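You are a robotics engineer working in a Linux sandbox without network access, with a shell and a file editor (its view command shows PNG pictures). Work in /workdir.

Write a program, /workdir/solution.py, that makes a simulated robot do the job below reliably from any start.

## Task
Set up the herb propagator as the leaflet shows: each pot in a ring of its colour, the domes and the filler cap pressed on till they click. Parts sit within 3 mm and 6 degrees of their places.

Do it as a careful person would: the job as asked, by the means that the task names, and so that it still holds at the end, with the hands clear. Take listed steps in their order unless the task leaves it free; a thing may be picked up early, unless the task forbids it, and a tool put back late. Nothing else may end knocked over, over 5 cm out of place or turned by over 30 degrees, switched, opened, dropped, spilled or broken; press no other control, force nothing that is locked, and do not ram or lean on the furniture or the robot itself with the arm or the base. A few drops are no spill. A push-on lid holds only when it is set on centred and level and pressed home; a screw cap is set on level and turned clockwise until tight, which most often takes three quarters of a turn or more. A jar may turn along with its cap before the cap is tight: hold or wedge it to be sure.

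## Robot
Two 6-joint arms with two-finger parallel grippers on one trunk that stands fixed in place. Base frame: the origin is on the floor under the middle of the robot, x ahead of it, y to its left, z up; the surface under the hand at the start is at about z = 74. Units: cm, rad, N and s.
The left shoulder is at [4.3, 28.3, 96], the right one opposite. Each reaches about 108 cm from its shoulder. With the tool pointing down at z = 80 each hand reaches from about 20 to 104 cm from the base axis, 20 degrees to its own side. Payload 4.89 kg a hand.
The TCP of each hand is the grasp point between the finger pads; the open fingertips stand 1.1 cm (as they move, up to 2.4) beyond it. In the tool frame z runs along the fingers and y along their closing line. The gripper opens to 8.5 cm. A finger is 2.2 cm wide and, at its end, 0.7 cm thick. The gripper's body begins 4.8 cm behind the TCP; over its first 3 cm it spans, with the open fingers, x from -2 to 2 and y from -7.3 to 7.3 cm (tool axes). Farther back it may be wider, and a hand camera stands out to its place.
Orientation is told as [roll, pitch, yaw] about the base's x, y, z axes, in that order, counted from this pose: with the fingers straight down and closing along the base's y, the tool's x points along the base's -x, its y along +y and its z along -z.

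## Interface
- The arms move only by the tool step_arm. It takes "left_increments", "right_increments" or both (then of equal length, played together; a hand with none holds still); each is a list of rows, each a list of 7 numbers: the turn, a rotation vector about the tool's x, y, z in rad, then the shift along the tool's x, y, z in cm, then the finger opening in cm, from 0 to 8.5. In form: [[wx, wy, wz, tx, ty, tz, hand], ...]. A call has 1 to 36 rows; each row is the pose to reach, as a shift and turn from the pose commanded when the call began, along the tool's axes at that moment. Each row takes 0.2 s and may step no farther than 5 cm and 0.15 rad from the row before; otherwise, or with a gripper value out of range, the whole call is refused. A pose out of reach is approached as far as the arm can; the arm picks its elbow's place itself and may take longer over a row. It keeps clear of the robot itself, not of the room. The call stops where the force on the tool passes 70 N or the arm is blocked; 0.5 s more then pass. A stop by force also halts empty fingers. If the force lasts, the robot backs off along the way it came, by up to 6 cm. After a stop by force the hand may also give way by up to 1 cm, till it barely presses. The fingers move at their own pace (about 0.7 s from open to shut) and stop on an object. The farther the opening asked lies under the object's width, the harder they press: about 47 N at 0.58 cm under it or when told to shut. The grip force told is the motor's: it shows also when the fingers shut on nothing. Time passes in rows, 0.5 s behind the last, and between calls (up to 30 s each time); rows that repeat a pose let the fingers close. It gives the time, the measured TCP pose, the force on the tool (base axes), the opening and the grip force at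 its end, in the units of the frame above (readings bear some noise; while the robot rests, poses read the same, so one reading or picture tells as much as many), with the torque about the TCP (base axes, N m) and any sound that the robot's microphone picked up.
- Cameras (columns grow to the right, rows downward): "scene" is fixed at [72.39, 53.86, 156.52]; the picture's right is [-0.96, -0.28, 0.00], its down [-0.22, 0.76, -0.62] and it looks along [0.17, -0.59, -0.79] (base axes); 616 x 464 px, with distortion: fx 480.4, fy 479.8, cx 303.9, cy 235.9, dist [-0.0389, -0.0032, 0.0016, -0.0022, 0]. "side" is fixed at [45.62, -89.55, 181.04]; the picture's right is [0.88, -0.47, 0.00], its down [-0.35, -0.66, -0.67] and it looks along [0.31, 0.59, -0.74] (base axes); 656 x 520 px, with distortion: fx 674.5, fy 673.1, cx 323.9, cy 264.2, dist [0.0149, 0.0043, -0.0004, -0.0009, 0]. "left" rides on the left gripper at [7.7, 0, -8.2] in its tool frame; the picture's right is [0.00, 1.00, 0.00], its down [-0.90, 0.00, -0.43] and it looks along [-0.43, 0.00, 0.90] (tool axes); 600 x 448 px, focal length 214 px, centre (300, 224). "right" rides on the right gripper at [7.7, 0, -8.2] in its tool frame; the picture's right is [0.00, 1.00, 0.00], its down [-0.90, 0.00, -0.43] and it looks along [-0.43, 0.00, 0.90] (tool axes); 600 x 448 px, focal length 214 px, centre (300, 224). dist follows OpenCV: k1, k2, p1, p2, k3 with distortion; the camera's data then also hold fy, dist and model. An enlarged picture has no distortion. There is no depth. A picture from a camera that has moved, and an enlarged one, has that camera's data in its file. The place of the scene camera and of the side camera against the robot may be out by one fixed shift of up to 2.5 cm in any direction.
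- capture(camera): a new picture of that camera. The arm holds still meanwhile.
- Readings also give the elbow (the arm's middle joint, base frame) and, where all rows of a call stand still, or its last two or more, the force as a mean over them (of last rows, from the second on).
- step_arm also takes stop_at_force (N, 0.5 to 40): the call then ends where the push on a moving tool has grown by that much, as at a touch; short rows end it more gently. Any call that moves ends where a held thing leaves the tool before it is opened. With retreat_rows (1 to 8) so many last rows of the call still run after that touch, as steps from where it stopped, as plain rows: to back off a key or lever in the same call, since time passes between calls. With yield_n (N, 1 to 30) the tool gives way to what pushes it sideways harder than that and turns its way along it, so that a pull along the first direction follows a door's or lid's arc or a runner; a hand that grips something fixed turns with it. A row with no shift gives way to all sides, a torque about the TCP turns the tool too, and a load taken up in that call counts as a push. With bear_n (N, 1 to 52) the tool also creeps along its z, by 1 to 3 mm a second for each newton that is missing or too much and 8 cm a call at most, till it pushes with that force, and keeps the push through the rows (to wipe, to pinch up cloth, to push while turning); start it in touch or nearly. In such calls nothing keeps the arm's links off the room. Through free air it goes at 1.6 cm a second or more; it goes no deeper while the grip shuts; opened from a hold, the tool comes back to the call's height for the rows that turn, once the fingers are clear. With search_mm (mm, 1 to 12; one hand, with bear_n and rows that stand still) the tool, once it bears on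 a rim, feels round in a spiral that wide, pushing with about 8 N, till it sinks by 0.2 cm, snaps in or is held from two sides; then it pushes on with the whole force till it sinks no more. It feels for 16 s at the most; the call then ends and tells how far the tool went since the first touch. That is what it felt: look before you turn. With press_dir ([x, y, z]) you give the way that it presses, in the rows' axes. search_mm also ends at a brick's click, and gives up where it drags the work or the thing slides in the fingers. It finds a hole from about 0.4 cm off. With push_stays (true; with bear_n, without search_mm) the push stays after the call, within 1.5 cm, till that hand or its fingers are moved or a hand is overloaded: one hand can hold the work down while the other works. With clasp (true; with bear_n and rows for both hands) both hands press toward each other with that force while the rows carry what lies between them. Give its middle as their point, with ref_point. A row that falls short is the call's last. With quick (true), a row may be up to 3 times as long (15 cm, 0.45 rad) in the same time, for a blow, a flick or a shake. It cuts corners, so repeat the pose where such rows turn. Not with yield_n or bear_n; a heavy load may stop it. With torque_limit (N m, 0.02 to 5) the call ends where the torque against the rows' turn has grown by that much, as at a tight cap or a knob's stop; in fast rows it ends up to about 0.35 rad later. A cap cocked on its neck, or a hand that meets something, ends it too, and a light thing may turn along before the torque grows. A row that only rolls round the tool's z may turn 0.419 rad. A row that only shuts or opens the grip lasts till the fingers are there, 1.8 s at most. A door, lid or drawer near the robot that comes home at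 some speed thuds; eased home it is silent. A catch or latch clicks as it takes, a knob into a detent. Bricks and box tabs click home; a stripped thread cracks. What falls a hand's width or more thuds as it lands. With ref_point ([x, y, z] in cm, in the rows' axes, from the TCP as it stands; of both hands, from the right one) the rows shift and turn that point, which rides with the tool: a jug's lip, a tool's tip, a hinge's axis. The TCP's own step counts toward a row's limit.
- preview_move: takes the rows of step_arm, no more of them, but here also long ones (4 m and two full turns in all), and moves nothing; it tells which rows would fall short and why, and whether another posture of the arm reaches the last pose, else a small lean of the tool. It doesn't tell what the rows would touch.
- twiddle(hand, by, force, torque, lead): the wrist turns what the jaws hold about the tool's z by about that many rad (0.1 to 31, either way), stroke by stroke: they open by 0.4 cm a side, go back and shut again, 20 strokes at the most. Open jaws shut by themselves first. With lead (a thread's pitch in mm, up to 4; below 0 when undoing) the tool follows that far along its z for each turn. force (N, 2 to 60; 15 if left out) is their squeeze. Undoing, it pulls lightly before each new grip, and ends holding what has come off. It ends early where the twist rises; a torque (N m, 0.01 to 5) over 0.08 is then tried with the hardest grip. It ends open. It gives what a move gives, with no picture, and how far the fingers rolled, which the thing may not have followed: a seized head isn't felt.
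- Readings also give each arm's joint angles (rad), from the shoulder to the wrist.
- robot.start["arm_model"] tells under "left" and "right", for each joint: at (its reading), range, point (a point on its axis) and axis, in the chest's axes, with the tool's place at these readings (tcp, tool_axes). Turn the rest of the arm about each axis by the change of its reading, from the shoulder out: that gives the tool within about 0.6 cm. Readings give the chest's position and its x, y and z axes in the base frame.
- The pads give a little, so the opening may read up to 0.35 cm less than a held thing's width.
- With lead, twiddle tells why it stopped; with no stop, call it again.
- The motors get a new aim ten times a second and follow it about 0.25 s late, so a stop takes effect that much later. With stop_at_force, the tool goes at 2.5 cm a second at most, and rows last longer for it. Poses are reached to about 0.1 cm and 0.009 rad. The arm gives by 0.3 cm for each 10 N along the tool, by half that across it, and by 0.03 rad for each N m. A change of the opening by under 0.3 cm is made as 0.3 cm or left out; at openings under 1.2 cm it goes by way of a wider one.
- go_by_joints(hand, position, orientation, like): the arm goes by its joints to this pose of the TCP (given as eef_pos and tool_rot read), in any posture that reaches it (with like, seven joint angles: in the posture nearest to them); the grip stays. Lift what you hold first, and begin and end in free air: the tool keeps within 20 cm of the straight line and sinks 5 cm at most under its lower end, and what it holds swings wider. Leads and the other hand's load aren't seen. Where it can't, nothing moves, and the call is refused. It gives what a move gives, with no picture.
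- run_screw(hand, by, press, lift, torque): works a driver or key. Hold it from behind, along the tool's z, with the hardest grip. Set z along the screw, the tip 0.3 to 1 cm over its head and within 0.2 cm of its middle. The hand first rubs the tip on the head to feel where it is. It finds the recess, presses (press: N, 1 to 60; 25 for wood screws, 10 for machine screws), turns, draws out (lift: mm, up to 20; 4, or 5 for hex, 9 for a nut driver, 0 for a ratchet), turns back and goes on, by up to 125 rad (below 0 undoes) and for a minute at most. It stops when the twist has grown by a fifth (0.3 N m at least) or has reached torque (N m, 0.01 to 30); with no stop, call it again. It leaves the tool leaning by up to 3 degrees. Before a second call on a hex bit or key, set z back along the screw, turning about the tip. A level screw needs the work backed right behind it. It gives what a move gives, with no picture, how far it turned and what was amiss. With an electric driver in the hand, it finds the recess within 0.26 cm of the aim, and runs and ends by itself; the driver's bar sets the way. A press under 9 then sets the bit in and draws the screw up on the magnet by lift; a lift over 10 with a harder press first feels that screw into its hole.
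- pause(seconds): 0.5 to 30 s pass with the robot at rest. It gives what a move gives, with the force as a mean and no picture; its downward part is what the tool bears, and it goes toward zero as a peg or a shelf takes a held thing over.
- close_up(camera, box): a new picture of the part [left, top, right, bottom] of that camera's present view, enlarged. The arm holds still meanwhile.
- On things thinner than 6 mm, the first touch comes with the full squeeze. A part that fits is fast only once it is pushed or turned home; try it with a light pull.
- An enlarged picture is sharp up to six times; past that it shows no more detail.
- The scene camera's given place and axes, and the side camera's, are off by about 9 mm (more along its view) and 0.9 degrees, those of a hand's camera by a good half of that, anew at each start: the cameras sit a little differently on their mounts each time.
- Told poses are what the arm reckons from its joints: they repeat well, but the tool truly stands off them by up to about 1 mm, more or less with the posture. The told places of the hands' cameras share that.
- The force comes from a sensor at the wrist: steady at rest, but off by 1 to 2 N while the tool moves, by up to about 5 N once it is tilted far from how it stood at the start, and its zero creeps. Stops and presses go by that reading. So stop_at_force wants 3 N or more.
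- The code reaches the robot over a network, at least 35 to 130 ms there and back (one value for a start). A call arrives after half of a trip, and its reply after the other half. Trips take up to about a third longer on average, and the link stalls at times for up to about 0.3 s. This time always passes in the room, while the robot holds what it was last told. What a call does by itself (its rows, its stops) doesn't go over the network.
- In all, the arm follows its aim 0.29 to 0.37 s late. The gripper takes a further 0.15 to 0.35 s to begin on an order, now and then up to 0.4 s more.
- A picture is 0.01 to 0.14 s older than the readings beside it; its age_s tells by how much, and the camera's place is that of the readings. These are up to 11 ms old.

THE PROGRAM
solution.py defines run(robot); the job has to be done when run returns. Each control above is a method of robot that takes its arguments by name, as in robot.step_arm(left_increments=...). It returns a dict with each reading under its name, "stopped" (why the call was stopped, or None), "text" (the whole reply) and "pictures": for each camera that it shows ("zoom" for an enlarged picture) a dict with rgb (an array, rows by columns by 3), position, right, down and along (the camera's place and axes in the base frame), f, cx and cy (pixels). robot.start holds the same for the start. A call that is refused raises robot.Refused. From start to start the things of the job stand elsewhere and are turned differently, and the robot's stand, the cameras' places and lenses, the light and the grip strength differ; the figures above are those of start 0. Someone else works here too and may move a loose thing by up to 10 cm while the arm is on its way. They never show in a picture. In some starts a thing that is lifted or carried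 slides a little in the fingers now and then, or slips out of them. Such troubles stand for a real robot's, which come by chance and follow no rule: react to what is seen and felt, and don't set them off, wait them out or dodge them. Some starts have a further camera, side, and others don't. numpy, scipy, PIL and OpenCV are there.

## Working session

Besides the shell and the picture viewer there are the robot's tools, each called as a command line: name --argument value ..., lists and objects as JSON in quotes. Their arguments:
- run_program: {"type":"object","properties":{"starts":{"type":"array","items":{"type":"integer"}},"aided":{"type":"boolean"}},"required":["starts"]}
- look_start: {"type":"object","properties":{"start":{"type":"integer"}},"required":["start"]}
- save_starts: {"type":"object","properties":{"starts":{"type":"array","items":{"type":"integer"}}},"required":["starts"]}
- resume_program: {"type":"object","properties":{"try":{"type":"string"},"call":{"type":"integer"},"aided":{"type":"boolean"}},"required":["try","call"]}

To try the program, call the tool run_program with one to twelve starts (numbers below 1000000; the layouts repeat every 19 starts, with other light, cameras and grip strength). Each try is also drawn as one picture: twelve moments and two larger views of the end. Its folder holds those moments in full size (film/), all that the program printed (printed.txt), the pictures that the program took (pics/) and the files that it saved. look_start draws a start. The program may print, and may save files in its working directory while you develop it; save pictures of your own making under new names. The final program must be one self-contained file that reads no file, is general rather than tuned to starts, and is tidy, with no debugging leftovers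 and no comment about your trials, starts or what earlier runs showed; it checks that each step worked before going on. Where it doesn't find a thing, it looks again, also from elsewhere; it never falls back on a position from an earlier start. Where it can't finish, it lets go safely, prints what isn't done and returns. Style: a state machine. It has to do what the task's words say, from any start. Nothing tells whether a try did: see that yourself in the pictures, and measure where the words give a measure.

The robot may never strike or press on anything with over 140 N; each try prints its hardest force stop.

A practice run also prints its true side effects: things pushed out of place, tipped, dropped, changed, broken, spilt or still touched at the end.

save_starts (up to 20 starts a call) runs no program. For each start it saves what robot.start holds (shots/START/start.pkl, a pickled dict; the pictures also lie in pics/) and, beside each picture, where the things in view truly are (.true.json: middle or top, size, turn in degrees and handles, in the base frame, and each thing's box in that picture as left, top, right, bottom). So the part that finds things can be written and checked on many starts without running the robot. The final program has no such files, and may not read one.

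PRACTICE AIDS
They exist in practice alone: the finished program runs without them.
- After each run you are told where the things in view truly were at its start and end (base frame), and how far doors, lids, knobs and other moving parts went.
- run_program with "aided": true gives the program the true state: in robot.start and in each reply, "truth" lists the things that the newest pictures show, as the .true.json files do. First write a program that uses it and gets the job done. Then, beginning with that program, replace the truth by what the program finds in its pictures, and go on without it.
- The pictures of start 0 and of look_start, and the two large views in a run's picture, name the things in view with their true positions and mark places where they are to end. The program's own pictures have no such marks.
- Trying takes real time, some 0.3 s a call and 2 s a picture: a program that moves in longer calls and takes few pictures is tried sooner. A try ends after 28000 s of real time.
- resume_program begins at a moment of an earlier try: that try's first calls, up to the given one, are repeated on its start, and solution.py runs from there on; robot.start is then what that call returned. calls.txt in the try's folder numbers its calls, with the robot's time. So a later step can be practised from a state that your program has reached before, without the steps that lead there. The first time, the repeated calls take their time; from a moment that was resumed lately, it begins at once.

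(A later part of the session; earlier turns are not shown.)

```bash
cd /workdir && sed -n 330,667p src/a_vision.py
```

```text
                Outline(rim, "any green", facing=LOW, count=72)]
    return Model("dome", outlines, [cylinder(2.45, 0, 3.0), top, knob], spot("green", 4.7, 0.62),
                 band=(0.65, 2.7), width=4.85, squeeze=0.4, depth=0.6, waist=1.5, clicks=True, shy=0.7)


def cap_model():
    plug, head = cylinder(1.17, 0, 0.8), cylinder(1.6, 0.8, 2.4)
    outlines = [Outline(lathe((1.59, 0.8), (1.59, 2.1), (1.4, 2.4)), "blue", None, (plug,), (-0.6, 1), count=72),
                Outline(lathe((1.17, 0.0), (1.17, 0.8)), "blue", apart=(head,)),
                Outline(lathe((1.57, 0.8)), "blue", None, (plug,), (-1, -0.6)),
                Outline(lathe((1.15, 0.0)), "blue", "blue", facing=(-1, -0.6))]
    return Model("filler cap", outlines, [plug, head], spot("blue", 2.0, 1.5),
                 band=(1.1, 2.35), width=3.2, depth=0.8, waist=1.3, clicks=True)


def tube_model():
    lower, flange, upper = cylinder(0.83, 0, 3.2), cylinder(1.25, 3.2, 3.65), cylinder(0.83, 3.65, 7.6)
    outlines = [Outline(lathe((1.25, 3.2), (1.25, 3.7)), "green", apart=(upper,)),
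                Outline(lathe((0.85, 3.65), (0.85, 7.6)), "glass", apart=(flange,)),
                Outline(lathe((0.85, 0.0), (0.85, 3.2)), "glass", apart=(flange, upper))]
    marks = Marks(3.5, 0.25, ring_of("green", 1.4, 1.05) + ring_of("green", -1, 2.6))
    return Model("gauge tube", outlines, [lower, flange, upper], marks,
                 band=(5.4, 7.5), width=1.65, depth=3.2, waist=1.6)


def float_model():
    shaft, tip = cylinder(0.5, 0, 7.9), cylinder(0.5, 7.9, 9.9)
    outlines = [Outline(lathe((0.48, 7.9), (0.48, 9.7), (0.36, 9.9)), "red"),
                Outline(lathe((0.48, 0.0), (0.48, 7.9)), "grey", apart=(tip,), count=72)]
    return Model("float", outlines, [shaft, tip], spot("red", 9.0, 0.5),
                 band=(8.1, 9.75), width=1.0, depth=7.8, waist=4.5)


TROUGH, DECK, DOME = trough_model(), deck_model(), dome_model()
CAP, TUBE, FLOAT = cap_model(), tube_model(), float_model()
POTS = {colour: pot_model(colour) for colour in ("orange", "yellow", "purple")}
HOLDER = cylinder(1.3, 0, 2.0)
UNDER_DECK = block(29.2, 15.2, -LEDGE_HEIGHT, -DECK_THICKNESS)


# ---------------------------------------------------------------- pictures

HUES = {"orange": (21, 14, 0.42), "yellow": (53, 11, 0.42), "purple": (272, 28, 0.25), "blue": (214, 16, 0.5),
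        "green": (145, 27, 0.24), "any green": (124, 44, 0.22), "red": (357, 13, 0.48), "glass": (205, 28, 0.12)}
GAMMA = 2.2


def to_hsv(rgb):
    return cv2.cvtColor(np.ascontiguousarray(rgb, np.float32), cv2.COLOR_RGB2HSV)


def likeness(hsv, colour):
    """How well white-balanced pixels match a named colour, from 0 to 1."""
    hue, saturation, value = np.moveaxis(hsv, -1, 0)
    if colour == "pale":
        return ramp(saturation, 0.3, 0.15) * ramp(value, 0.35, 0.5)
    if colour == "grey":
        return ramp(saturation, 0.3, 0.15) * ramp(value, 0.25, 0.4)
    if colour == "soil":
        return ramp(value, 0.5, 0.38) * ramp(saturation, 0.68, 0.55)
    middle, spread, least = HUES[colour]
    off = np.abs((hue - middle + 180) % 360 - 180)
    return ramp(off, spread + 4, spread - 3) * ramp(saturation, least - 0.07, least + 0.07) * ramp(value, 0.07, 0.14)


def edge_likeness(inner, outer, outline):
    """How well pairs of pixels match the two sides of an outline."""
    a, b = to_hsv(inner), to_hsv(outer)
    if outline.inside == "darker":
        return ramp(a[..., 2] / (b[..., 2] + 1e-3), 0.9, 0.75) * likeness(b, outline.outside)
    if outline.inside == "lighter":
        return ramp(b[..., 2] / (a[..., 2] + 1e-3), 0.9, 0.75) * likeness(a, "pale")
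    if outline.inside in ("grey", "glass"):
        return likeness(a, outline.inside)
    beside = likeness(b, outline.outside) if outline.outside else 1 - likeness(b, outline.inside)
    return likeness(a, outline.inside) * beside


@dataclass
class Camera:
    """What has been learnt about a hand camera."""
    mount: Pose = field(default_factory=lambda: CAMERA_MOUNT)
    gain: np.ndarray = field(default_factory=lambda: np.ones(3, np.float32))
    calibrated: bool = False


class Picture:
    def __init__(self, shot, camera, gap):
        self.camera = camera
        self.pixels = shot["rgb"].astype(np.float32) / 255
        self.focal = shot["f"]
        self.centre = np.array([shot["cx"], shot["cy"]]) - 0.5
        self.size = np.array(self.pixels.shape[1::-1])
        told = Rotation.from_matrix(np.column_stack([shot["right"], shot["down"], shot["along"]])).as_matrix()
        self.tool = Pose(np.array(shot["position"], float), told) @ CAMERA_MOUNT.inverse()
        self.fingers = [solid.placed(self.tool) for solid in finger_solids(gap)]

    @property
    def eye(self):
        return self.tool @ self.camera.mount

    def project(self, points):
        p = self.eye.local(points)
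        depth = np.maximum(p[:, 2], 0.1)
        return self.centre + self.focal * p[:, :2] / depth[:, None], depth

    def sample(self, uv):
        u, v = np.moveaxis(uv.astype(np.float32), -1, 0)
        return cv2.remap(self.pixels, u, v, cv2.INTER_LINEAR, borderMode=cv2.BORDER_REPLICATE) * self.camera.gain

    def shows(self, points, screens=()):
        uv, depth = self.project(points)
        seen = (depth > 1) & (uv > 3).all(1) & (uv < self.size - 4).all(1)
        eye = self.eye.at
        for solid in [*self.fingers, *screens]:
            seen[seen] = ~solid.crossed(eye, points[seen], 0.08)
        return seen


# ---------------------------------------------------------------- fitting outlines

@dataclass
class Edges:
    """Outline points (in the part's frame) with the edges that a picture shows for them."""
    picture: Picture
    points: np.ndarray
    normals: np.ndarray
    found: np.ndarray
    weights: np.ndarray
    outline: np.ndarray


def trace(picture, outline, pose):
    """Evenly spaced points of an outline as the picture sees it, with their outward normals."""
    uv, depth = picture.project(pose.point(outline.points))
    hull = cv2.convexHull(uv.astype(np.float32), returnPoints=False)[:, 0]
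    first, second = hull, np.roll(hull, -1)
    sides = uv[second] - uv[first]
    lengths = np.linalg.norm(sides, axis=1) + 1e-9
    ends = np.cumsum(lengths)
    along = (np.arange(outline.count) + 0.5) * ends[-1] / outline.count
    k = np.searchsorted(ends, along)
    share = 1 - (ends[k] - along) / lengths[k]
    share = share * depth[first[k]] / (share * depth[first[k]] + (1 - share) * depth[second[k]])
    points = outline.points[first[k]] * (1 - share[:, None]) + outline.points[second[k]] * share[:, None]
    normals = sides[k, ::-1] * [1, -1] / lengths[k, None]
    world, eye = pose.point(points), picture.eye.at
    keep = np.full(len(points), outline.faces(unit(eye - world.mean(0)) @ pose.axis))
    for solid in outline.apart:
        keep &= ~solid.crossed(pose.local(eye), points, 0.03, beyond=True)
    if outline.side:
        rise = picture.project(world + 0.1 * pose.axis)[0] - picture.project(world)[0]
        keep &= outline.side * (rise * normals).sum(1) > 0
    return points[keep], normals[keep]


def find_edges(picture, uv, normals, outline, reach):
    """The best matching edge within reach (pixels) along each normal, and how well it matches."""
    step = max(0.5, reach / 20)
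    side = max(2, int(round(2.0 / step)))
    span = int(np.ceil(reach / step)) + side
    offsets = np.arange(-span, span + 1) * step
    line = uv[:, None] + offsets[None, :, None] * normals[:, None]
    across = (normals[:, ::-1] * [1, -1])[:, None]
    profile = sum(picture.sample(line + shift * across) for shift in (-1.2, 0, 1.2)) / 3
    inner, outer, middle = profile[:, :-2 * side], profile[:, 2 * side:], offsets[side:-side]
    contrast = np.linalg.norm(inner - outer, axis=2)
    match = edge_likeness(inner, outer, outline) * ramp(contrast, 0.03, 0.1)
    best = (match * np.sqrt(contrast) * np.exp(-0.5 * (middle / reach) ** 2)).argmax(1)
    rows, between, offset = np.arange(len(uv)), offsets[1:] - step / 2, middle[best]
    fall = np.maximum(-np.diff(np.einsum("nkc,nc->nk", profile ** GAMMA, (inner - outer)[rows, best])), 0) ** 2
    for _ in range(3):
        near = (fall + 1e-12) * np.exp(-0.5 * ((between - offset[:, None]) / (0.8 * side * step)) ** 2)
        offset = near @ between / near.sum(1)
    return uv + offset[:, None] * normals, match[rows, best]


def observe(picture, model, pose, reach, screens):
    traced = [trace(picture, outline, pose) for outline in model.outlines]
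    points, normals = np.vstack([t[0] for t in traced]), np.vstack([t[1] for t in traced])
    index = np.repeat(np.arange(len(traced)), [len(t[0]) for t in traced])
    seen = picture.shows(pose.point(points), screens)
    points, normals, index = points[seen], normals[seen], index[seen]
    uv, depth = picture.project(pose.point(points))
    weights = np.zeros(len(points))
    for k in np.unique(index):
        own = index == k
        pixels = np.clip(reach * picture.focal / depth[own].mean(), 2, 90)
        uv[own], weights[own] = find_edges(picture, uv[own], normals[own], model.outlines[k], pixels)
    return Edges(picture, points, normals, uv, weights, index)


def misfit(edges, pose):
    """Edge errors in pixels, their gradients by the points' places, and the points."""
    picture, world = edges.picture, pose.point(edges.points)
    uv, depth = picture.project(world)
    gradient = np.column_stack([picture.focal * edges.normals, -(edges.normals * (uv - picture.centre)).sum(1)])
    return ((uv - edges.found) * edges.normals).sum(1), gradient / depth[:, None] @ picture.eye.axes.T, world


@dataclass
class Fit:
    pose: Pose
    matched: np.ndarray
    seen: np.ndarray
    score: float


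def best_first(fits):
    return sorted(fits, key=lambda found: -found.score)


def fit(model, guess, pictures, slack, reach=0.6, screens=(), frame=None, camera=None):
    """Move a part from its guessed pose till its outlines lie on the pictures' edges.

    slack is the guess's uncertainty along and about the axes of frame. With a camera given,
    its place on the hand is fitted too.
    """
    frame = np.eye(3) if frame is None else frame
    pivot = np.array([0, 0, sum(model.band) / 2])
    sigma = np.r_[slack, [1.0, 1.0, 1.0, 0.02, 0.02, 0.02] if camera else []]
    change, pose, mount = np.zeros(len(sigma)), guess, camera.mount if camera else None
    reaches = [reach] + [r for r in (1.0, 0.6, 0.35, 0.2, 0.12) if r < reach]
    for reach in reaches:
        views = [observe(picture, model, pose, reach, screens) for picture in pictures]
        for _ in range(4):
            normal, pull = np.diag(sigma ** -2.0), change / sigma ** 2
            for edges in views:
                error, gradient, world = misfit(edges, pose)
                columns = [gradient @ frame, np.cross(world - pose.point(pivot), gradient) @ frame]
                if camera:
                    tool, eye = edges.picture.tool, edges.picture.eye
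                    columns += [-gradient @ tool.axes, -np.cross(world - eye.at, gradient) @ tool.axes]
                jacobian = np.hstack(columns)
                scale = np.maximum(0.6, 0.25 * reach * np.linalg.norm(gradient, axis=1))
                weight = edges.weights / (1 + (error / scale) ** 2) / (3 * scale ** 2)
                normal += jacobian.T @ (jacobian * weight[:, None])
                pull += jacobian.T @ (error * weight)
            change -= np.linalg.solve(normal, pull)
            axes = turn(frame @ change[3:6]) @ guess.axes
            pose = Pose(guess.point(pivot) + frame @ change[:3] - axes @ pivot, axes)
            if camera:
                camera.mount = Pose(mount.at + change[6:9], turn(change[9:]) @ mount.axes)
    matched, seen = np.zeros((2, len(model.outlines)))
    for picture in pictures:
        edges = observe(picture, model, pose, 0.15, screens)
        error, gradient, _ = misfit(edges, pose)
        close = np.abs(error) < np.maximum(1.2, 0.07 * np.linalg.norm(gradient, axis=1))
        np.add.at(matched, edges.outline, close & (edges.weights > 0.3))
        np.add.at(seen, edges.outline, 1)
    worth = np.array([outline.worth for outline in model.outlines])
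    return Fit(pose, matched, seen, matched @ worth / (seen @ worth + 6))


# ---------------------------------------------------------------- finding parts

CELL = 0.25
WORK_AREA = np.stack(np.meshgrid(np.arange(56, 118, CELL), np.arange(-72, 72, CELL), indexing="ij"), -1)


def top_view(picture, height):
    """The work area's colours, were everything at the given height."""
    points = np.dstack([WORK_AREA, np.full(WORK_AREA.shape[:2], height)])
    uv, depth = picture.project(points.reshape(-1, 3))
    inside = (depth > 1) & (uv > 0).all(1) & (uv < picture.size).all(1)
    view = picture.sample(np.clip(uv, 0, 2000).reshape(WORK_AREA.shape))
    return to_hsv(view), inside.reshape(view.shape[:2])


def sightings(model, picture, height, count):
    """The poses, likeliest first, at which an upright part with its origin at that height may be."""
    marks = model.marks
    hsv, inside = top_view(picture, height + marks.height)
    maps = {colour: cv2.GaussianBlur(likeness(hsv, colour) * inside, (0, 0), marks.blur / CELL)
            for colour in {point[0] for point in marks.points}}
    best, best_yaw = np.zeros((2, *inside.shape), np.float32)
    for yaw in marks.yaws:
        sums, axes = dict.fromkeys(maps, 0), turn(yaw * UP)[:2, :2]
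        for colour, weight, x, y in marks.points:
            sums[colour] += weight * np.roll(maps[colour], -np.round(axes @ [x, y] / CELL).astype(int), (0, 1))
        score = np.clip(list(sums.values()), 0, 1.5).prod(0) ** (1 / len(sums))
        best_yaw[score > best] = yaw
        best = np.maximum(best, score)
    peaks = np.argwhere((best > 0.25) & (best == ndimage.maximum_filter(best, 11)))
    peaks = sorted(map(tuple, peaks), key=lambda cell: -best[cell])[:count]
    return [place(*WORK_AREA[cell], height, best_yaw[cell]) for cell in peaks]


def white_gain(picture, deck=None):
    """Gains that make the deck's white neutral or, till the deck is found, the palest things in view."""
    if deck is None:
        darkest = picture.pixels.min(2)
        white = picture.pixels[darkest >= np.percentile(darkest, 97)]
    else:
        points = deck.point([[x, y, 0] for x in (-13.6, -6.6, 8.6, 9.6, 13.6)
                             for y in (-6.4, -5.8, -0.4, 0.4, 5.8, 6.4)])
        white = picture.sample(picture.project(points[picture.shows(points)])[0][None])[0] / picture.camera.gain
    return (0.92 / np.median(white, axis=0)).astype(np.float32)


def strays(model, picture, points, known):
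    """Which points of a grid the picture shows in the part's colour, with no known solid in line."""
    flat = points.reshape(-1, 3)
    uv, depth = picture.project(flat)
    hsv = to_hsv(picture.sample(np.clip(uv, 0, 2000).reshape(len(points), -1, 2)))
    hit = (likeness(hsv, model.colour).ravel() > 0.5) & (depth > 1) & (uv > 0).all(1) & (uv < picture.size).all(1)
    for solid in known:
        hit[hit] = ~solid.crossed(picture.eye.at, flat[hit], 0.4, beyond=True)
    return hit.reshape(points.shape[:-1]).astype(np.float32)


def stray_spots(model, picture, height, known):
    """Where a fallen part may lie, each with the share of the view there that has its colour."""
    points = np.dstack([WORK_AREA, np.full(WORK_AREA.shape[:2], height)])
    cover = cv2.GaussianBlur(strays(model, picture, points, known), (0, 0), 1.5 / CELL)
    peaks = np.argwhere((cover > 0.025) & (cover == ndimage.maximum_filter(cover, 25)))
    return [(cover[cell], points[cell]) for cell in map(tuple, peaks)]


def any_way_up(model, spot, pictures, known, table):
    """The poses, likeliest first, in which a round part may lie within 5 cm of a spot."""
    span, heights = np.arange(-9, 9, CELL), np.arange(-4, 15, CELL)
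    grid = np.stack(np.meshgrid(spot[0] + span, spot[1] + span, table + heights, indexing="ij"), -1)
    votes = ndimage.gaussian_filter(sum(strays(model, picture, grid, known) for picture in pictures), 1.0)
    cells = np.arange(votes.size).reshape(votes.shape)[16:-16:2, 16:-16:2, 16:-16:2].ravel()
    middles, strides = grid.reshape(-1, 3)[cells], np.array(votes.strides) // votes.itemsize
    edges, guesses = model.edges, []
    for lean in np.radians(np.arange(0, 181, 18)):
        coloured = np.vstack([outline.points[::3] for outline in model.outlines
                              if model.colour in outline.inside and outline.faces(np.cos(lean))])
        middle = (coloured.min(0) + coloured.max(0)) / 2
        for heading in np.linspace(0, 2 * np.pi, int(1 + 19 * np.sin(lean)), endpoint=False):
            axes = turn(heading * UP) @ turn([0, lean, 0])
            offsets = np.unique(np.round((coloured - middle) @ axes.T / CELL).astype(int) @ strides)
            score = votes.ravel()[cells[:, None] + offsets].mean(1)
            score *= middles[:, 2] + ((edges - middle) @ axes[2]).min() > table - 1.0
            guesses.append((score.max(), Pose(middles[score.argmax()] - axes @ middle, axes)))
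    return [pose for _, pose in sorted(guesses, key=lambda guess: -guess[0])]
```

```bash
cd /workdir && cat src/b_arm.py
```

```text
# ---------------------------------------------------------------- the arms

SIDE_OFFSET, WRIST_LINK, WRIST_TO_TCP, WRIST_RADIUS = 13.4, 10.0, 24.2, 4.6
FULL_STRETCH, ROLL_LIMIT = 81.6, 2.92
FULLY_OPEN = 8.5
MOST_ROWS = 36
STAND_OFF = 7.0


@dataclass
class Posture:
    """How an arm stands for a tool pose; joints are points along its wrist."""
    heading: float
    stretch: float
    roll: float
    joints: np.ndarray


class Arm:
    def __init__(self, robot, side):
        self.robot, self.side = robot, side
        self.base = np.add(robot.start["chest position"], robot.start["arm_model"][side]["point"][0])
        self.sign = np.sign(self.base[1])
        shot = robot.start["pictures"][side]
        self.focal, self.picture_size = shot["f"], np.array(shot["rgb"].shape[1::-1])
        self.camera = Camera()
        self.reading = robot.start
        self.opening = FULLY_OPEN
        self.clicked = False

    @property
    def pose(self):
        return Pose(np.array(self.reading[self.side + "_eef_pos"]), tool_axes(self.reading[self.side + "_tool_rot"]))

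    @property
    def force(self):
        return np.array(self.reading[self.side + "_ft_force"])

    @property
    def gap(self):
        return self.reading[self.side + "_finger_gap"]

    def holds(self, model):
        return abs(self.gap - model.width) < 0.45 and self.reading[self.side + "_grip_force"] > 4

    def posture(self, pose):
        outer = pose.at - WRIST_TO_TCP * pose.axis
        x, y, _ = outer - self.base
        heading = np.arctan2(y, x) + self.sign * np.arcsin(SIDE_OFFSET / max(np.hypot(x, y), SIDE_OFFSET))
        across = np.array([-np.sin(heading), np.cos(heading), 0.0])
        link = unit(np.cross(pose.axis, across))
        inner = outer - WRIST_LINK * link
        stretch = np.sqrt(((inner - self.base) ** 2).sum() - SIDE_OFFSET ** 2)
        joints = [outer, inner, inner - 2.4 * link] + [inner + self.sign * k * across for k in (6, 12, 17)]
        return Posture(heading, stretch, np.arctan2(link @ pose.axes[:, 1], -link @ pose.axes[:, 0]), np.array(joints))

    def angles(self, pose):
        """The tool's tilt about the base's x and y, and its spin counted the way round that the wrist can go."""
        posture, across = self.posture(pose), np.cross(pose.axis, UP)
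        tilt = across * np.arccos(np.clip(-pose.axis[2], -1, 1)) / (np.linalg.norm(across) + 1e-12)
        spin, expected = Pose(pose.at, turn(-tilt) @ pose.axes @ TOOL_DOWN).yaw, posture.heading - posture.roll
        return np.array([tilt[0], tilt[1], expected + wrap(spin - expected)])

    def leg(self, start, goal, step):
        """The poses of a straight move that starts and ends gently."""
        first, last = self.angles(start), self.angles(goal)
        angle = np.linalg.norm((last - first)[:2]) + abs((last - first)[2])
        length = max(np.linalg.norm(goal.at - start.at) / step, angle / 0.145)
        steps = np.r_[0.5, np.ones(max(int(np.ceil(length)) - 1, 0)), 0.5]
        return [Pose(start.at + share * (goal.at - start.at), tilted_axes(*(first + share * (last - first))))
                for share in np.cumsum(steps) / steps.sum()]

    def play(self, rows, **options):
        try:
            self.reading = self.robot.step_arm(**{self.side + "_increments": np.array(rows).tolist()}, **options)
        except self.robot.Refused:
            return False
        self.clicked |= bool(re.search("heard.*(snap|click)", self.reading["text"]))
        return not self.reading["stopped"]

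    def move(self, *goals, opening=None, step=4.5, **options):
        """Go through the goals in turn; False if the hand was stopped on the way."""
        self.opening = self.opening if opening is None else opening
        while goals:
            start = self.pose
            legs = [self.leg(a, b, step) for a, b in zip((start, *goals), goals)]
            path = sum(legs, [])[:MOST_ROWS]
            rows = [[*turn_vector(start.axes.T @ pose.axes), *start.local(pose.at), self.opening] for pose in path]
            if not self.play(rows, **options):
                return False
            if np.linalg.norm(self.pose.at - path[-1].at) > 1.5:
                return False
            goals = goals[(np.cumsum([len(leg) for leg in legs]) <= MOST_ROWS).sum():]
        return True

    def feel(self, *goals):
        """Go slowly and stop at a touch."""
        return self.move(*goals, step=0.45, stop_at_force=5)

    def rise(self, height):
        return self.move(self.pose.shifted(height * UP), step=2.5)

    def draw_back(self):
        return self.move(self.pose.shifted(-STAND_OFF * self.pose.axis), step=2.5)

    def grip(self, opening):
        self.opening = opening
        self.play([[0, 0, 0, 0, 0, 0, opening]])

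    def look(self, points=None):
        """A picture from the hand, enlarged round the points if any are given."""
        if points is None:
            return Picture(self.robot.capture(camera=self.side)["pictures"][self.side], self.camera, self.gap)
        size = self.picture_size
        ahead = (self.pose @ self.camera.mount).local(points)
        uv = size / 2 + self.focal * ahead[:, :2] / np.maximum(ahead[:, 2:], 1)
        half = size / 2 * np.clip(((np.ptp(uv, axis=0) + 24) / size).max(), 1 / 6, 1)
        return self.close_up(np.clip((uv.min(0) + uv.max(0)) / 2, half, size - half), half)

    def tiles(self):
        """The view beyond the fingers, in pieces that show twice the detail."""
        size = self.picture_size
        return [self.close_up(size * [x, y], size / 4) for x in (0.26, 0.74) for y in (0.26, 0.6)]

    def close_up(self, middle, half):
        box = np.round(np.r_[middle - half, middle + half]).astype(int).tolist()
        return Picture(self.robot.close_up(camera=self.side, box=box)["pictures"]["zoom"], self.camera, self.gap)

    def vantage(self, target, distance, turned, pitch, roll=0.0):
        """A pose whose camera sees the target beyond the fingers, drawn in till it is within reach."""
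        outward = unit((target - self.base) * [1, 1, 0])
        axes = tool_axes([roll, pitch, np.arctan2(outward[1], outward[0]) + 0.17 * self.sign + turned])
        sight = axes @ CAMERA_MOUNT.axes @ unit(np.array([0, -0.15, 1]))
        pose = Pose(target - distance * sight - axes @ CAMERA_MOUNT.at, axes)
        pose.at[2] = max(pose.at[2], TABLE_ABOUT + 17)
        while self.posture(pose).stretch > FULL_STRETCH - 2:
            pose = pose.shifted(-outward)
        return pose

    def rest_pose(self):
        turned = np.clip(-self.posture(self.pose).roll, -2.6, 2.6)
        return Pose(self.base + [48, 6 * self.sign, 9], tool_axes([0, 0, 0.4 * self.sign + turned]))


# ---------------------------------------------------------------- planning grips

SPINS = [place(0, 0, 0, spin) for spin in np.radians(np.arange(0, 360, 5))]
CAMERA_BEYOND_DECK = np.array([abs(spin.yaw + np.pi / 2) < 0.45 for spin in SPINS])
PITCHES = (0.2, 0.3, 0.4, 0.5, 0.6, 0.7, 0.8, 0.9, 1.0)
FINGER_PLAY = 1.3
LEAST_ROOM, AMPLE_ROOM = 0.2, 1.3
TURN_COST, SLANT_COST, REPEAT_COST = 0.08, 0.4, 1.5
NUDGE, RAKE_STROKE, RAKE_LIFT = 5.0, 10.0, 2.5
EASY_REACH, FAR_OFF = 90.0, 102.0


def hand_solids(width, opening):
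    """The hand as it closes from an opening on a part's width."""
    fingers = [solid.placed(place(0, 0, fingertip(width) - fingertip(opening))) for solid in finger_solids(opening)]
    camera = block(4.0, 4.0, -3.6, 0.6).placed(Pose(CAMERA_MOUNT.at, turn([0, -CAMERA_SLANT, 0])))
    return fingers + [camera, block(2.4, 3.6, -13.2, -8.6, x=-4.8), cylinder(WRIST_RADIUS, -20, -12)]


@lru_cache
def hand_points(width, opening):
    return np.vstack([solid.surface(0.55 if solid.half.min() < 0.5 else 1.2) for solid in hand_solids(width, opening)])


def pinch(model, pitch):
    """The tool's pose on a part's axis, the pads as far down their band as they may go."""
    axes = tool_axes([0, pitch, 0])
    height = model.band[0] + min(PAD_HALF_WIDTH * abs(np.sin(pitch)), 0.3 * np.ptp(model.band))
    return Pose(height * UP - fingertip(model.width) * axes[:, 2], axes)


@dataclass
class Site:
    """A part's pose with what is round it and under it.

    failed holds the tool's axes in the grips that failed there, allowed the spins that may be used.
    A rake is reached for farther and flatter, and is held so that its load can't swing it in the pads.
    """
    pose: Pose
    obstacles: list
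    floor: float
    failed: tuple = ()
    allowed: np.ndarray = True
    raking: bool = False


def spin_costs(arm, anchor, tool, points, site):
    """For each spin of the tool about the anchor's axis: its cost in room, reach and slant, and the wrist's roll."""
    lift, most_slant = (RAKE_LIFT, 1.35) if site.raking else (10.0, 1.05)
    poses = [anchor @ spin @ tool for spin in SPINS]
    postures = [arm.posture(pose) for pose in poses]
    rolls = np.array([posture.roll for posture in postures])
    stretch = np.array([max(posture.stretch, arm.posture(pose.shifted(lift * UP)).stretch)
                        for pose, posture in zip(poses, postures)])
    slant = np.array([np.pi - pose.lean for pose in poses])
    closing = np.array([pose.axes[:, 1] for pose in poses])
    square = np.abs(closing @ anchor.axes[:, 0]) > 0.9 if site.raking else np.abs(closing @ UP) < 0.35
    within_reach = (np.abs(rolls) < ROLL_LIMIT) & (stretch < FULL_STRETCH - 0.4)
    usable = np.flatnonzero(within_reach & (slant < most_slant) & square & site.allowed)
    costs = np.full(len(SPINS), np.inf)
    if len(usable):
        cloud = np.array([np.vstack([poses[k].point(points), postures[k].joints]) for k in usable])
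        girth = np.r_[np.zeros(len(points)), np.full(cloud.shape[1] - len(points), WRIST_RADIUS)]
        lowest = (cloud[..., 2] - girth).min(0)
        room = [(cloud[..., 2] - girth).min(1) - site.floor]
        for solid in site.obstacles:
            low = lowest < solid.top + AMPLE_ROOM
            if low.any():
                room.append((solid.distance(cloud[:, low]) - girth[low]).min(1))
        tight = (np.maximum(AMPLE_ROOM - np.array(room), 0) ** 2).sum(0) + 0.3 * ramp(stretch[usable], 78, FULL_STRETCH)
        costs[usable] = np.where(np.min(room, axis=0) > LEAST_ROOM, tight + SLANT_COST * slant[usable], np.inf)
    for axes in site.failed:
        costs += [REPEAT_COST * (np.trace(axes.T @ pose.axes) > 2.85) for pose in poses]
    return costs, rolls


@dataclass
class Grip:
    """tool is the hand's pose in the part's frame, spin the turn that the part is given for its place.

    With next_grip, the part is brought to the meeting pose and handed to the other arm.
    """
    arm: Arm
    tool: Pose
    spin: Pose
    cost: float
    next_grip: "Grip" = None
    meeting: Pose = None


def plan_grip(arm, model, start, goal):
    """The roomiest way for an arm to take a part from one site to another, or None."""
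    points, handle = hand_points(model.width, model.width + FINGER_PLAY), place(model.grip_x, 0, 0)
    roll_now, best = arm.posture(arm.pose).roll, None
    for pitch in PITCHES + tuple(-pitch for pitch in PITCHES if max(start.pose.lean, goal.pose.lean) > 0.5):
        if best and best.cost < SLANT_COST * (abs(pitch) + abs(start.pose.lean - abs(pitch))):
            continue
        tool = pinch(model, pitch)
        taking, take_rolls = spin_costs(arm, start.pose @ handle, tool, points, start)
        if np.isinf(taking).all():
            continue
        putting, put_rolls = spin_costs(arm, goal.pose @ handle, tool, points, goal)
        total = 0.3 * (pitch < 0) + (taking + TURN_COST * np.abs(take_rolls - roll_now))[:, None] + putting
        total += TURN_COST * np.abs(take_rolls[:, None] - put_rolls)
        if model is DECK:
            total[~np.eye(len(SPINS), dtype=bool)] = np.inf
        take, put = np.unravel_index(total.argmin(), total.shape)
        if total[take, put] < (best.cost if best else np.inf):
            best = Grip(arm, handle @ SPINS[take] @ tool, SPINS[put] @ SPINS[take].inverse(), total[take, put])
    return best


def waist_grips(arm, model, start):
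    """The ways in which an arm can lift a fallen part by its waist, roomiest first."""
    points, grips = hand_points(model.width, model.width + FINGER_PLAY), []
    deepest = np.clip(start.pose.point(model.waist * UP)[2] - start.floor - 1.2, 0.25, 0.9)
    for pitch in np.outer(np.arange(1.2, 3.0, 0.2), [1, -1]).ravel():
        axes = tool_axes([0, pitch, 0])
        by_the_rim = (-0.4,) if model is DOME and abs(pitch) > 2.1 else ()
        for beyond in dict.fromkeys((deepest, 0.25, *by_the_rim)):
            tool = Pose(model.waist * UP + (beyond - fingertip(model.width)) * axes[:, 2], axes)
            costs = spin_costs(arm, start.pose, tool, points, start)[0] + 0.6 * abs(pitch) + 2 * (deepest - beyond)
            if np.isfinite(costs.min()):
                grips.append(Grip(arm, SPINS[costs.argmin()] @ tool, SPINS[0], costs.min()))
                break
    return sorted(grips, key=lambda grip: grip.cost)


def meeting_pose(giver, giving, taking, point):
    """The part's pose at which two tools reach down to it in a V, each from its own side."""
    down, across = unit(giving.axis + taking.axis), unit(giving.axis - taking.axis)
    axes = np.diag([giver.sign, -giver.sign, -1]) @ np.array([np.cross(across, down), across, down])
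    return Pose(point - axes @ taking.at, axes)


def plan_hand_over(giver, taker, model, start, goal, point):
    """A way for one arm to lift a fallen part and for the other to take it over at a point, or None."""
    opening = model.width + FINGER_PLAY
    points = hand_points(model.width, opening)
    front = points[points[:, 2] > -12]
    for grip in waist_grips(giver, model, start)[:4]:
        hand = [solid.placed(grip.tool) for solid in hand_solids(model.width, opening)]
        options = []
        for pitch in PITCHES[:7]:
            tool = pinch(model, pitch)
            putting = spin_costs(taker, goal.pose, tool, points, goal)[0]
            for spin in SPINS[::2] if np.isfinite(putting.min()) else ():
                taking = spin @ tool
                between = np.arccos(taking.axis @ grip.tool.axis)
                if not 1.0 < between < 2.6:
                    continue
                meeting = meeting_pose(giver, grip.tool, taking, point)
                roll = max(abs(giver.posture(meeting @ grip.tool).roll), abs(taker.posture(meeting @ taking).roll))
                parting = [0 * UP] + [way * k for way in (grip.tool.axis, -taking.axis) for k in (1.5, 3.0)]
                cloud = np.vstack([taking.point(front) + shift for shift in parting])
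                room = min(solid.distance(cloud).min() for solid in hand)
                if room > 0.5 and roll < ROLL_LIMIT - 0.3:
                    cost = grip.cost + putting.min() + 2 * max(AMPLE_ROOM - room, 0) ** 2 + 0.3 * between
                    second = Grip(taker, taking, SPINS[putting.argmin()] @ spin.inverse(), cost)
                    options.append(Grip(giver, grip.tool, grip.spin, cost, second, meeting))
        if options:
            return min(options, key=lambda option: option.cost)
    return None


def poke(pitch):
    """The tool's pose with the lower edge of the shut fingertips at the origin."""
    axes = tool_axes([0, pitch, 0])
    return Pose(-axes @ [0.25 - PAD_HALF_WIDTH, 0, fingertip(0)], axes)


def plan_press(arm, site):
    """The tool's pose for pressing down on a site, or None."""
    roll_now, options = arm.posture(arm.pose).roll, []
    for pitch in PITCHES[:6]:
        costs, rolls = spin_costs(arm, site.pose, poke(pitch), hand_points(0, 0), site)
        costs += 1.1 * pitch + 0.15 * np.abs(rolls - roll_now)
        options.append((costs.min(), site.pose @ SPINS[costs.argmin()] @ poke(pitch)))
    cost, pose = min(options, key=lambda option: option[0])
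    return pose if np.isfinite(cost) else None


def plan_nudge(arm, model, site):
    """The tool's pose and the shift with which to push a part somewhere roomier and nearer, or None."""
    surface, middle = site.pose.point(model.surface(1.0)), model.middle(site.pose)
    beside = Site(site.pose, site.obstacles + model.placed(site.pose), site.floor, site.failed)
    height, options = max(site.floor, surface[:, 2].min()) + 0.6, []
    for way in lathe((1, 0), count=24):
        behind = ((middle - surface) @ way).max() + 1.8
        start, shift = Pose(np.r_[(middle - behind * way)[:2], height]), (NUDGE + 1) * way
        before, after = (max(flat_distance(spot, arm.base), EASY_REACH) for spot in (middle, middle + shift))
        if after > before + 0.3 or middle[0] + shift[0] < WORK_AREA[0, 0, 0] + 8:
            continue
        room = [min(solid.distance(surface + k * way).min() for solid in site.obstacles) for k in (1.5, 3.0, NUDGE)]
        for pitch in (0.2, 0.5, 0.8, 1.0) if min(room) > -0.2 else ():
            costs = spin_costs(arm, start, poke(pitch), hand_points(0, 0), beside)[0]
            if np.isfinite(costs.min()):
                costs += spin_costs(arm, start.shifted(shift), poke(pitch), hand_points(0, 0), site)[0]
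            if np.isfinite(costs.min()):
                cost = 0.3 * costs.min() - min(np.mean(room), 3) + 0.4 * after
                options.append((cost, start @ SPINS[costs.argmin()] @ poke(pitch), shift))
                break
    return min(options, key=lambda option: option[0])[1:] if options else None


def hook_poses(model, site, inward):
    """The float's poses, deepest first, in which it slopes down over a lying part."""
    edges, middle = site.pose.point(model.edges), model.middle(site.pose)
    lengthwise = unit(site.pose.axis * [1, 1, 0])
    for way in [way for way, least in ((lengthwise, 0.6), (inward, -0.6)) if lengthwise @ inward > least]:
        for slope, beyond in ((0.9, 4.0), (0.9, 3.0), (0.7, 3.0), (0.7, 2.3), (0.55, 1.9)):
            axis, across = unit(way + slope * UP), np.cross(UP, way)
            rod = Pose(middle - beyond * way + 4 * UP, np.column_stack([np.cross(across, axis), across, axis]))
            while rod.at[2] > site.floor + 0.7 and all(s.distance(edges).min() > 0.1 for s in FLOAT.placed(rod)):
                rod = rod.shifted(-0.05 * UP)
            yield rod


def sweep_poses(model, site, inward):
    """The float's poses, most crosswise first, in which it lies beside a part that won't just roll away from it."""
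    surface, middle, axis = site.pose.point(model.surface(1.0)), model.middle(site.pose), site.pose.axis
    for angle in np.outer((0.6, 0.8, 0.95, 1.1, 1.2, 1.3), (1, -1)).ravel():
        way, along = turn(angle * UP) @ inward, turn((angle - np.sign(angle) * np.pi / 2) * UP) @ inward
        rolling = np.cross(UP, axis) * np.sign(np.cross(UP, axis) @ way) - 1.7 * axis[2] * axis
        if not lies(site.pose) or rolling @ inward > 0.2:
            behind, rod = ((middle - surface) @ way).max() + 0.9, unit(along + 0.3 * UP)
            foot = np.r_[(middle - behind * way - 1.3 * along)[:2], site.floor + 0.7]
            yield Pose(foot, np.column_stack([way, np.cross(rod, way), rod]))


def lies(pose):
    return abs(pose.axis[2]) < 0.5


def rake_stroke(arm, rod, middle):
    """A stroke goes level, toward the float's x, and no farther than it takes to bring a part within reach."""
    way, inward = unit(rod.axes[:, 0] * [1, 1, 0]), unit((arm.base - middle) * [1, 1, 0])
    return way * np.clip((flat_distance(middle, arm.base) - FAR_OFF) / (way @ inward), NUDGE, RAKE_STROKE)


def rake_poses(arm, model, site):
    """The float's poses, the best first, from which a stroke draws a part nearer and past nothing else."""
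    surface, middle = site.pose.point(model.surface(1.0)), model.middle(site.pose)
    inward = unit((arm.base - middle) * [1, 1, 0])
    for rod in (*(hook_poses(model, site, inward) if lies(site.pose) else ()), *sweep_poses(model, site, inward)):
        path = surface + np.linspace(0.2, 1, 5)[:, None, None] * rake_stroke(arm, rod, middle)
        if all(solid.distance(path).min() > 0 for solid in site.obstacles):
            yield rod
```

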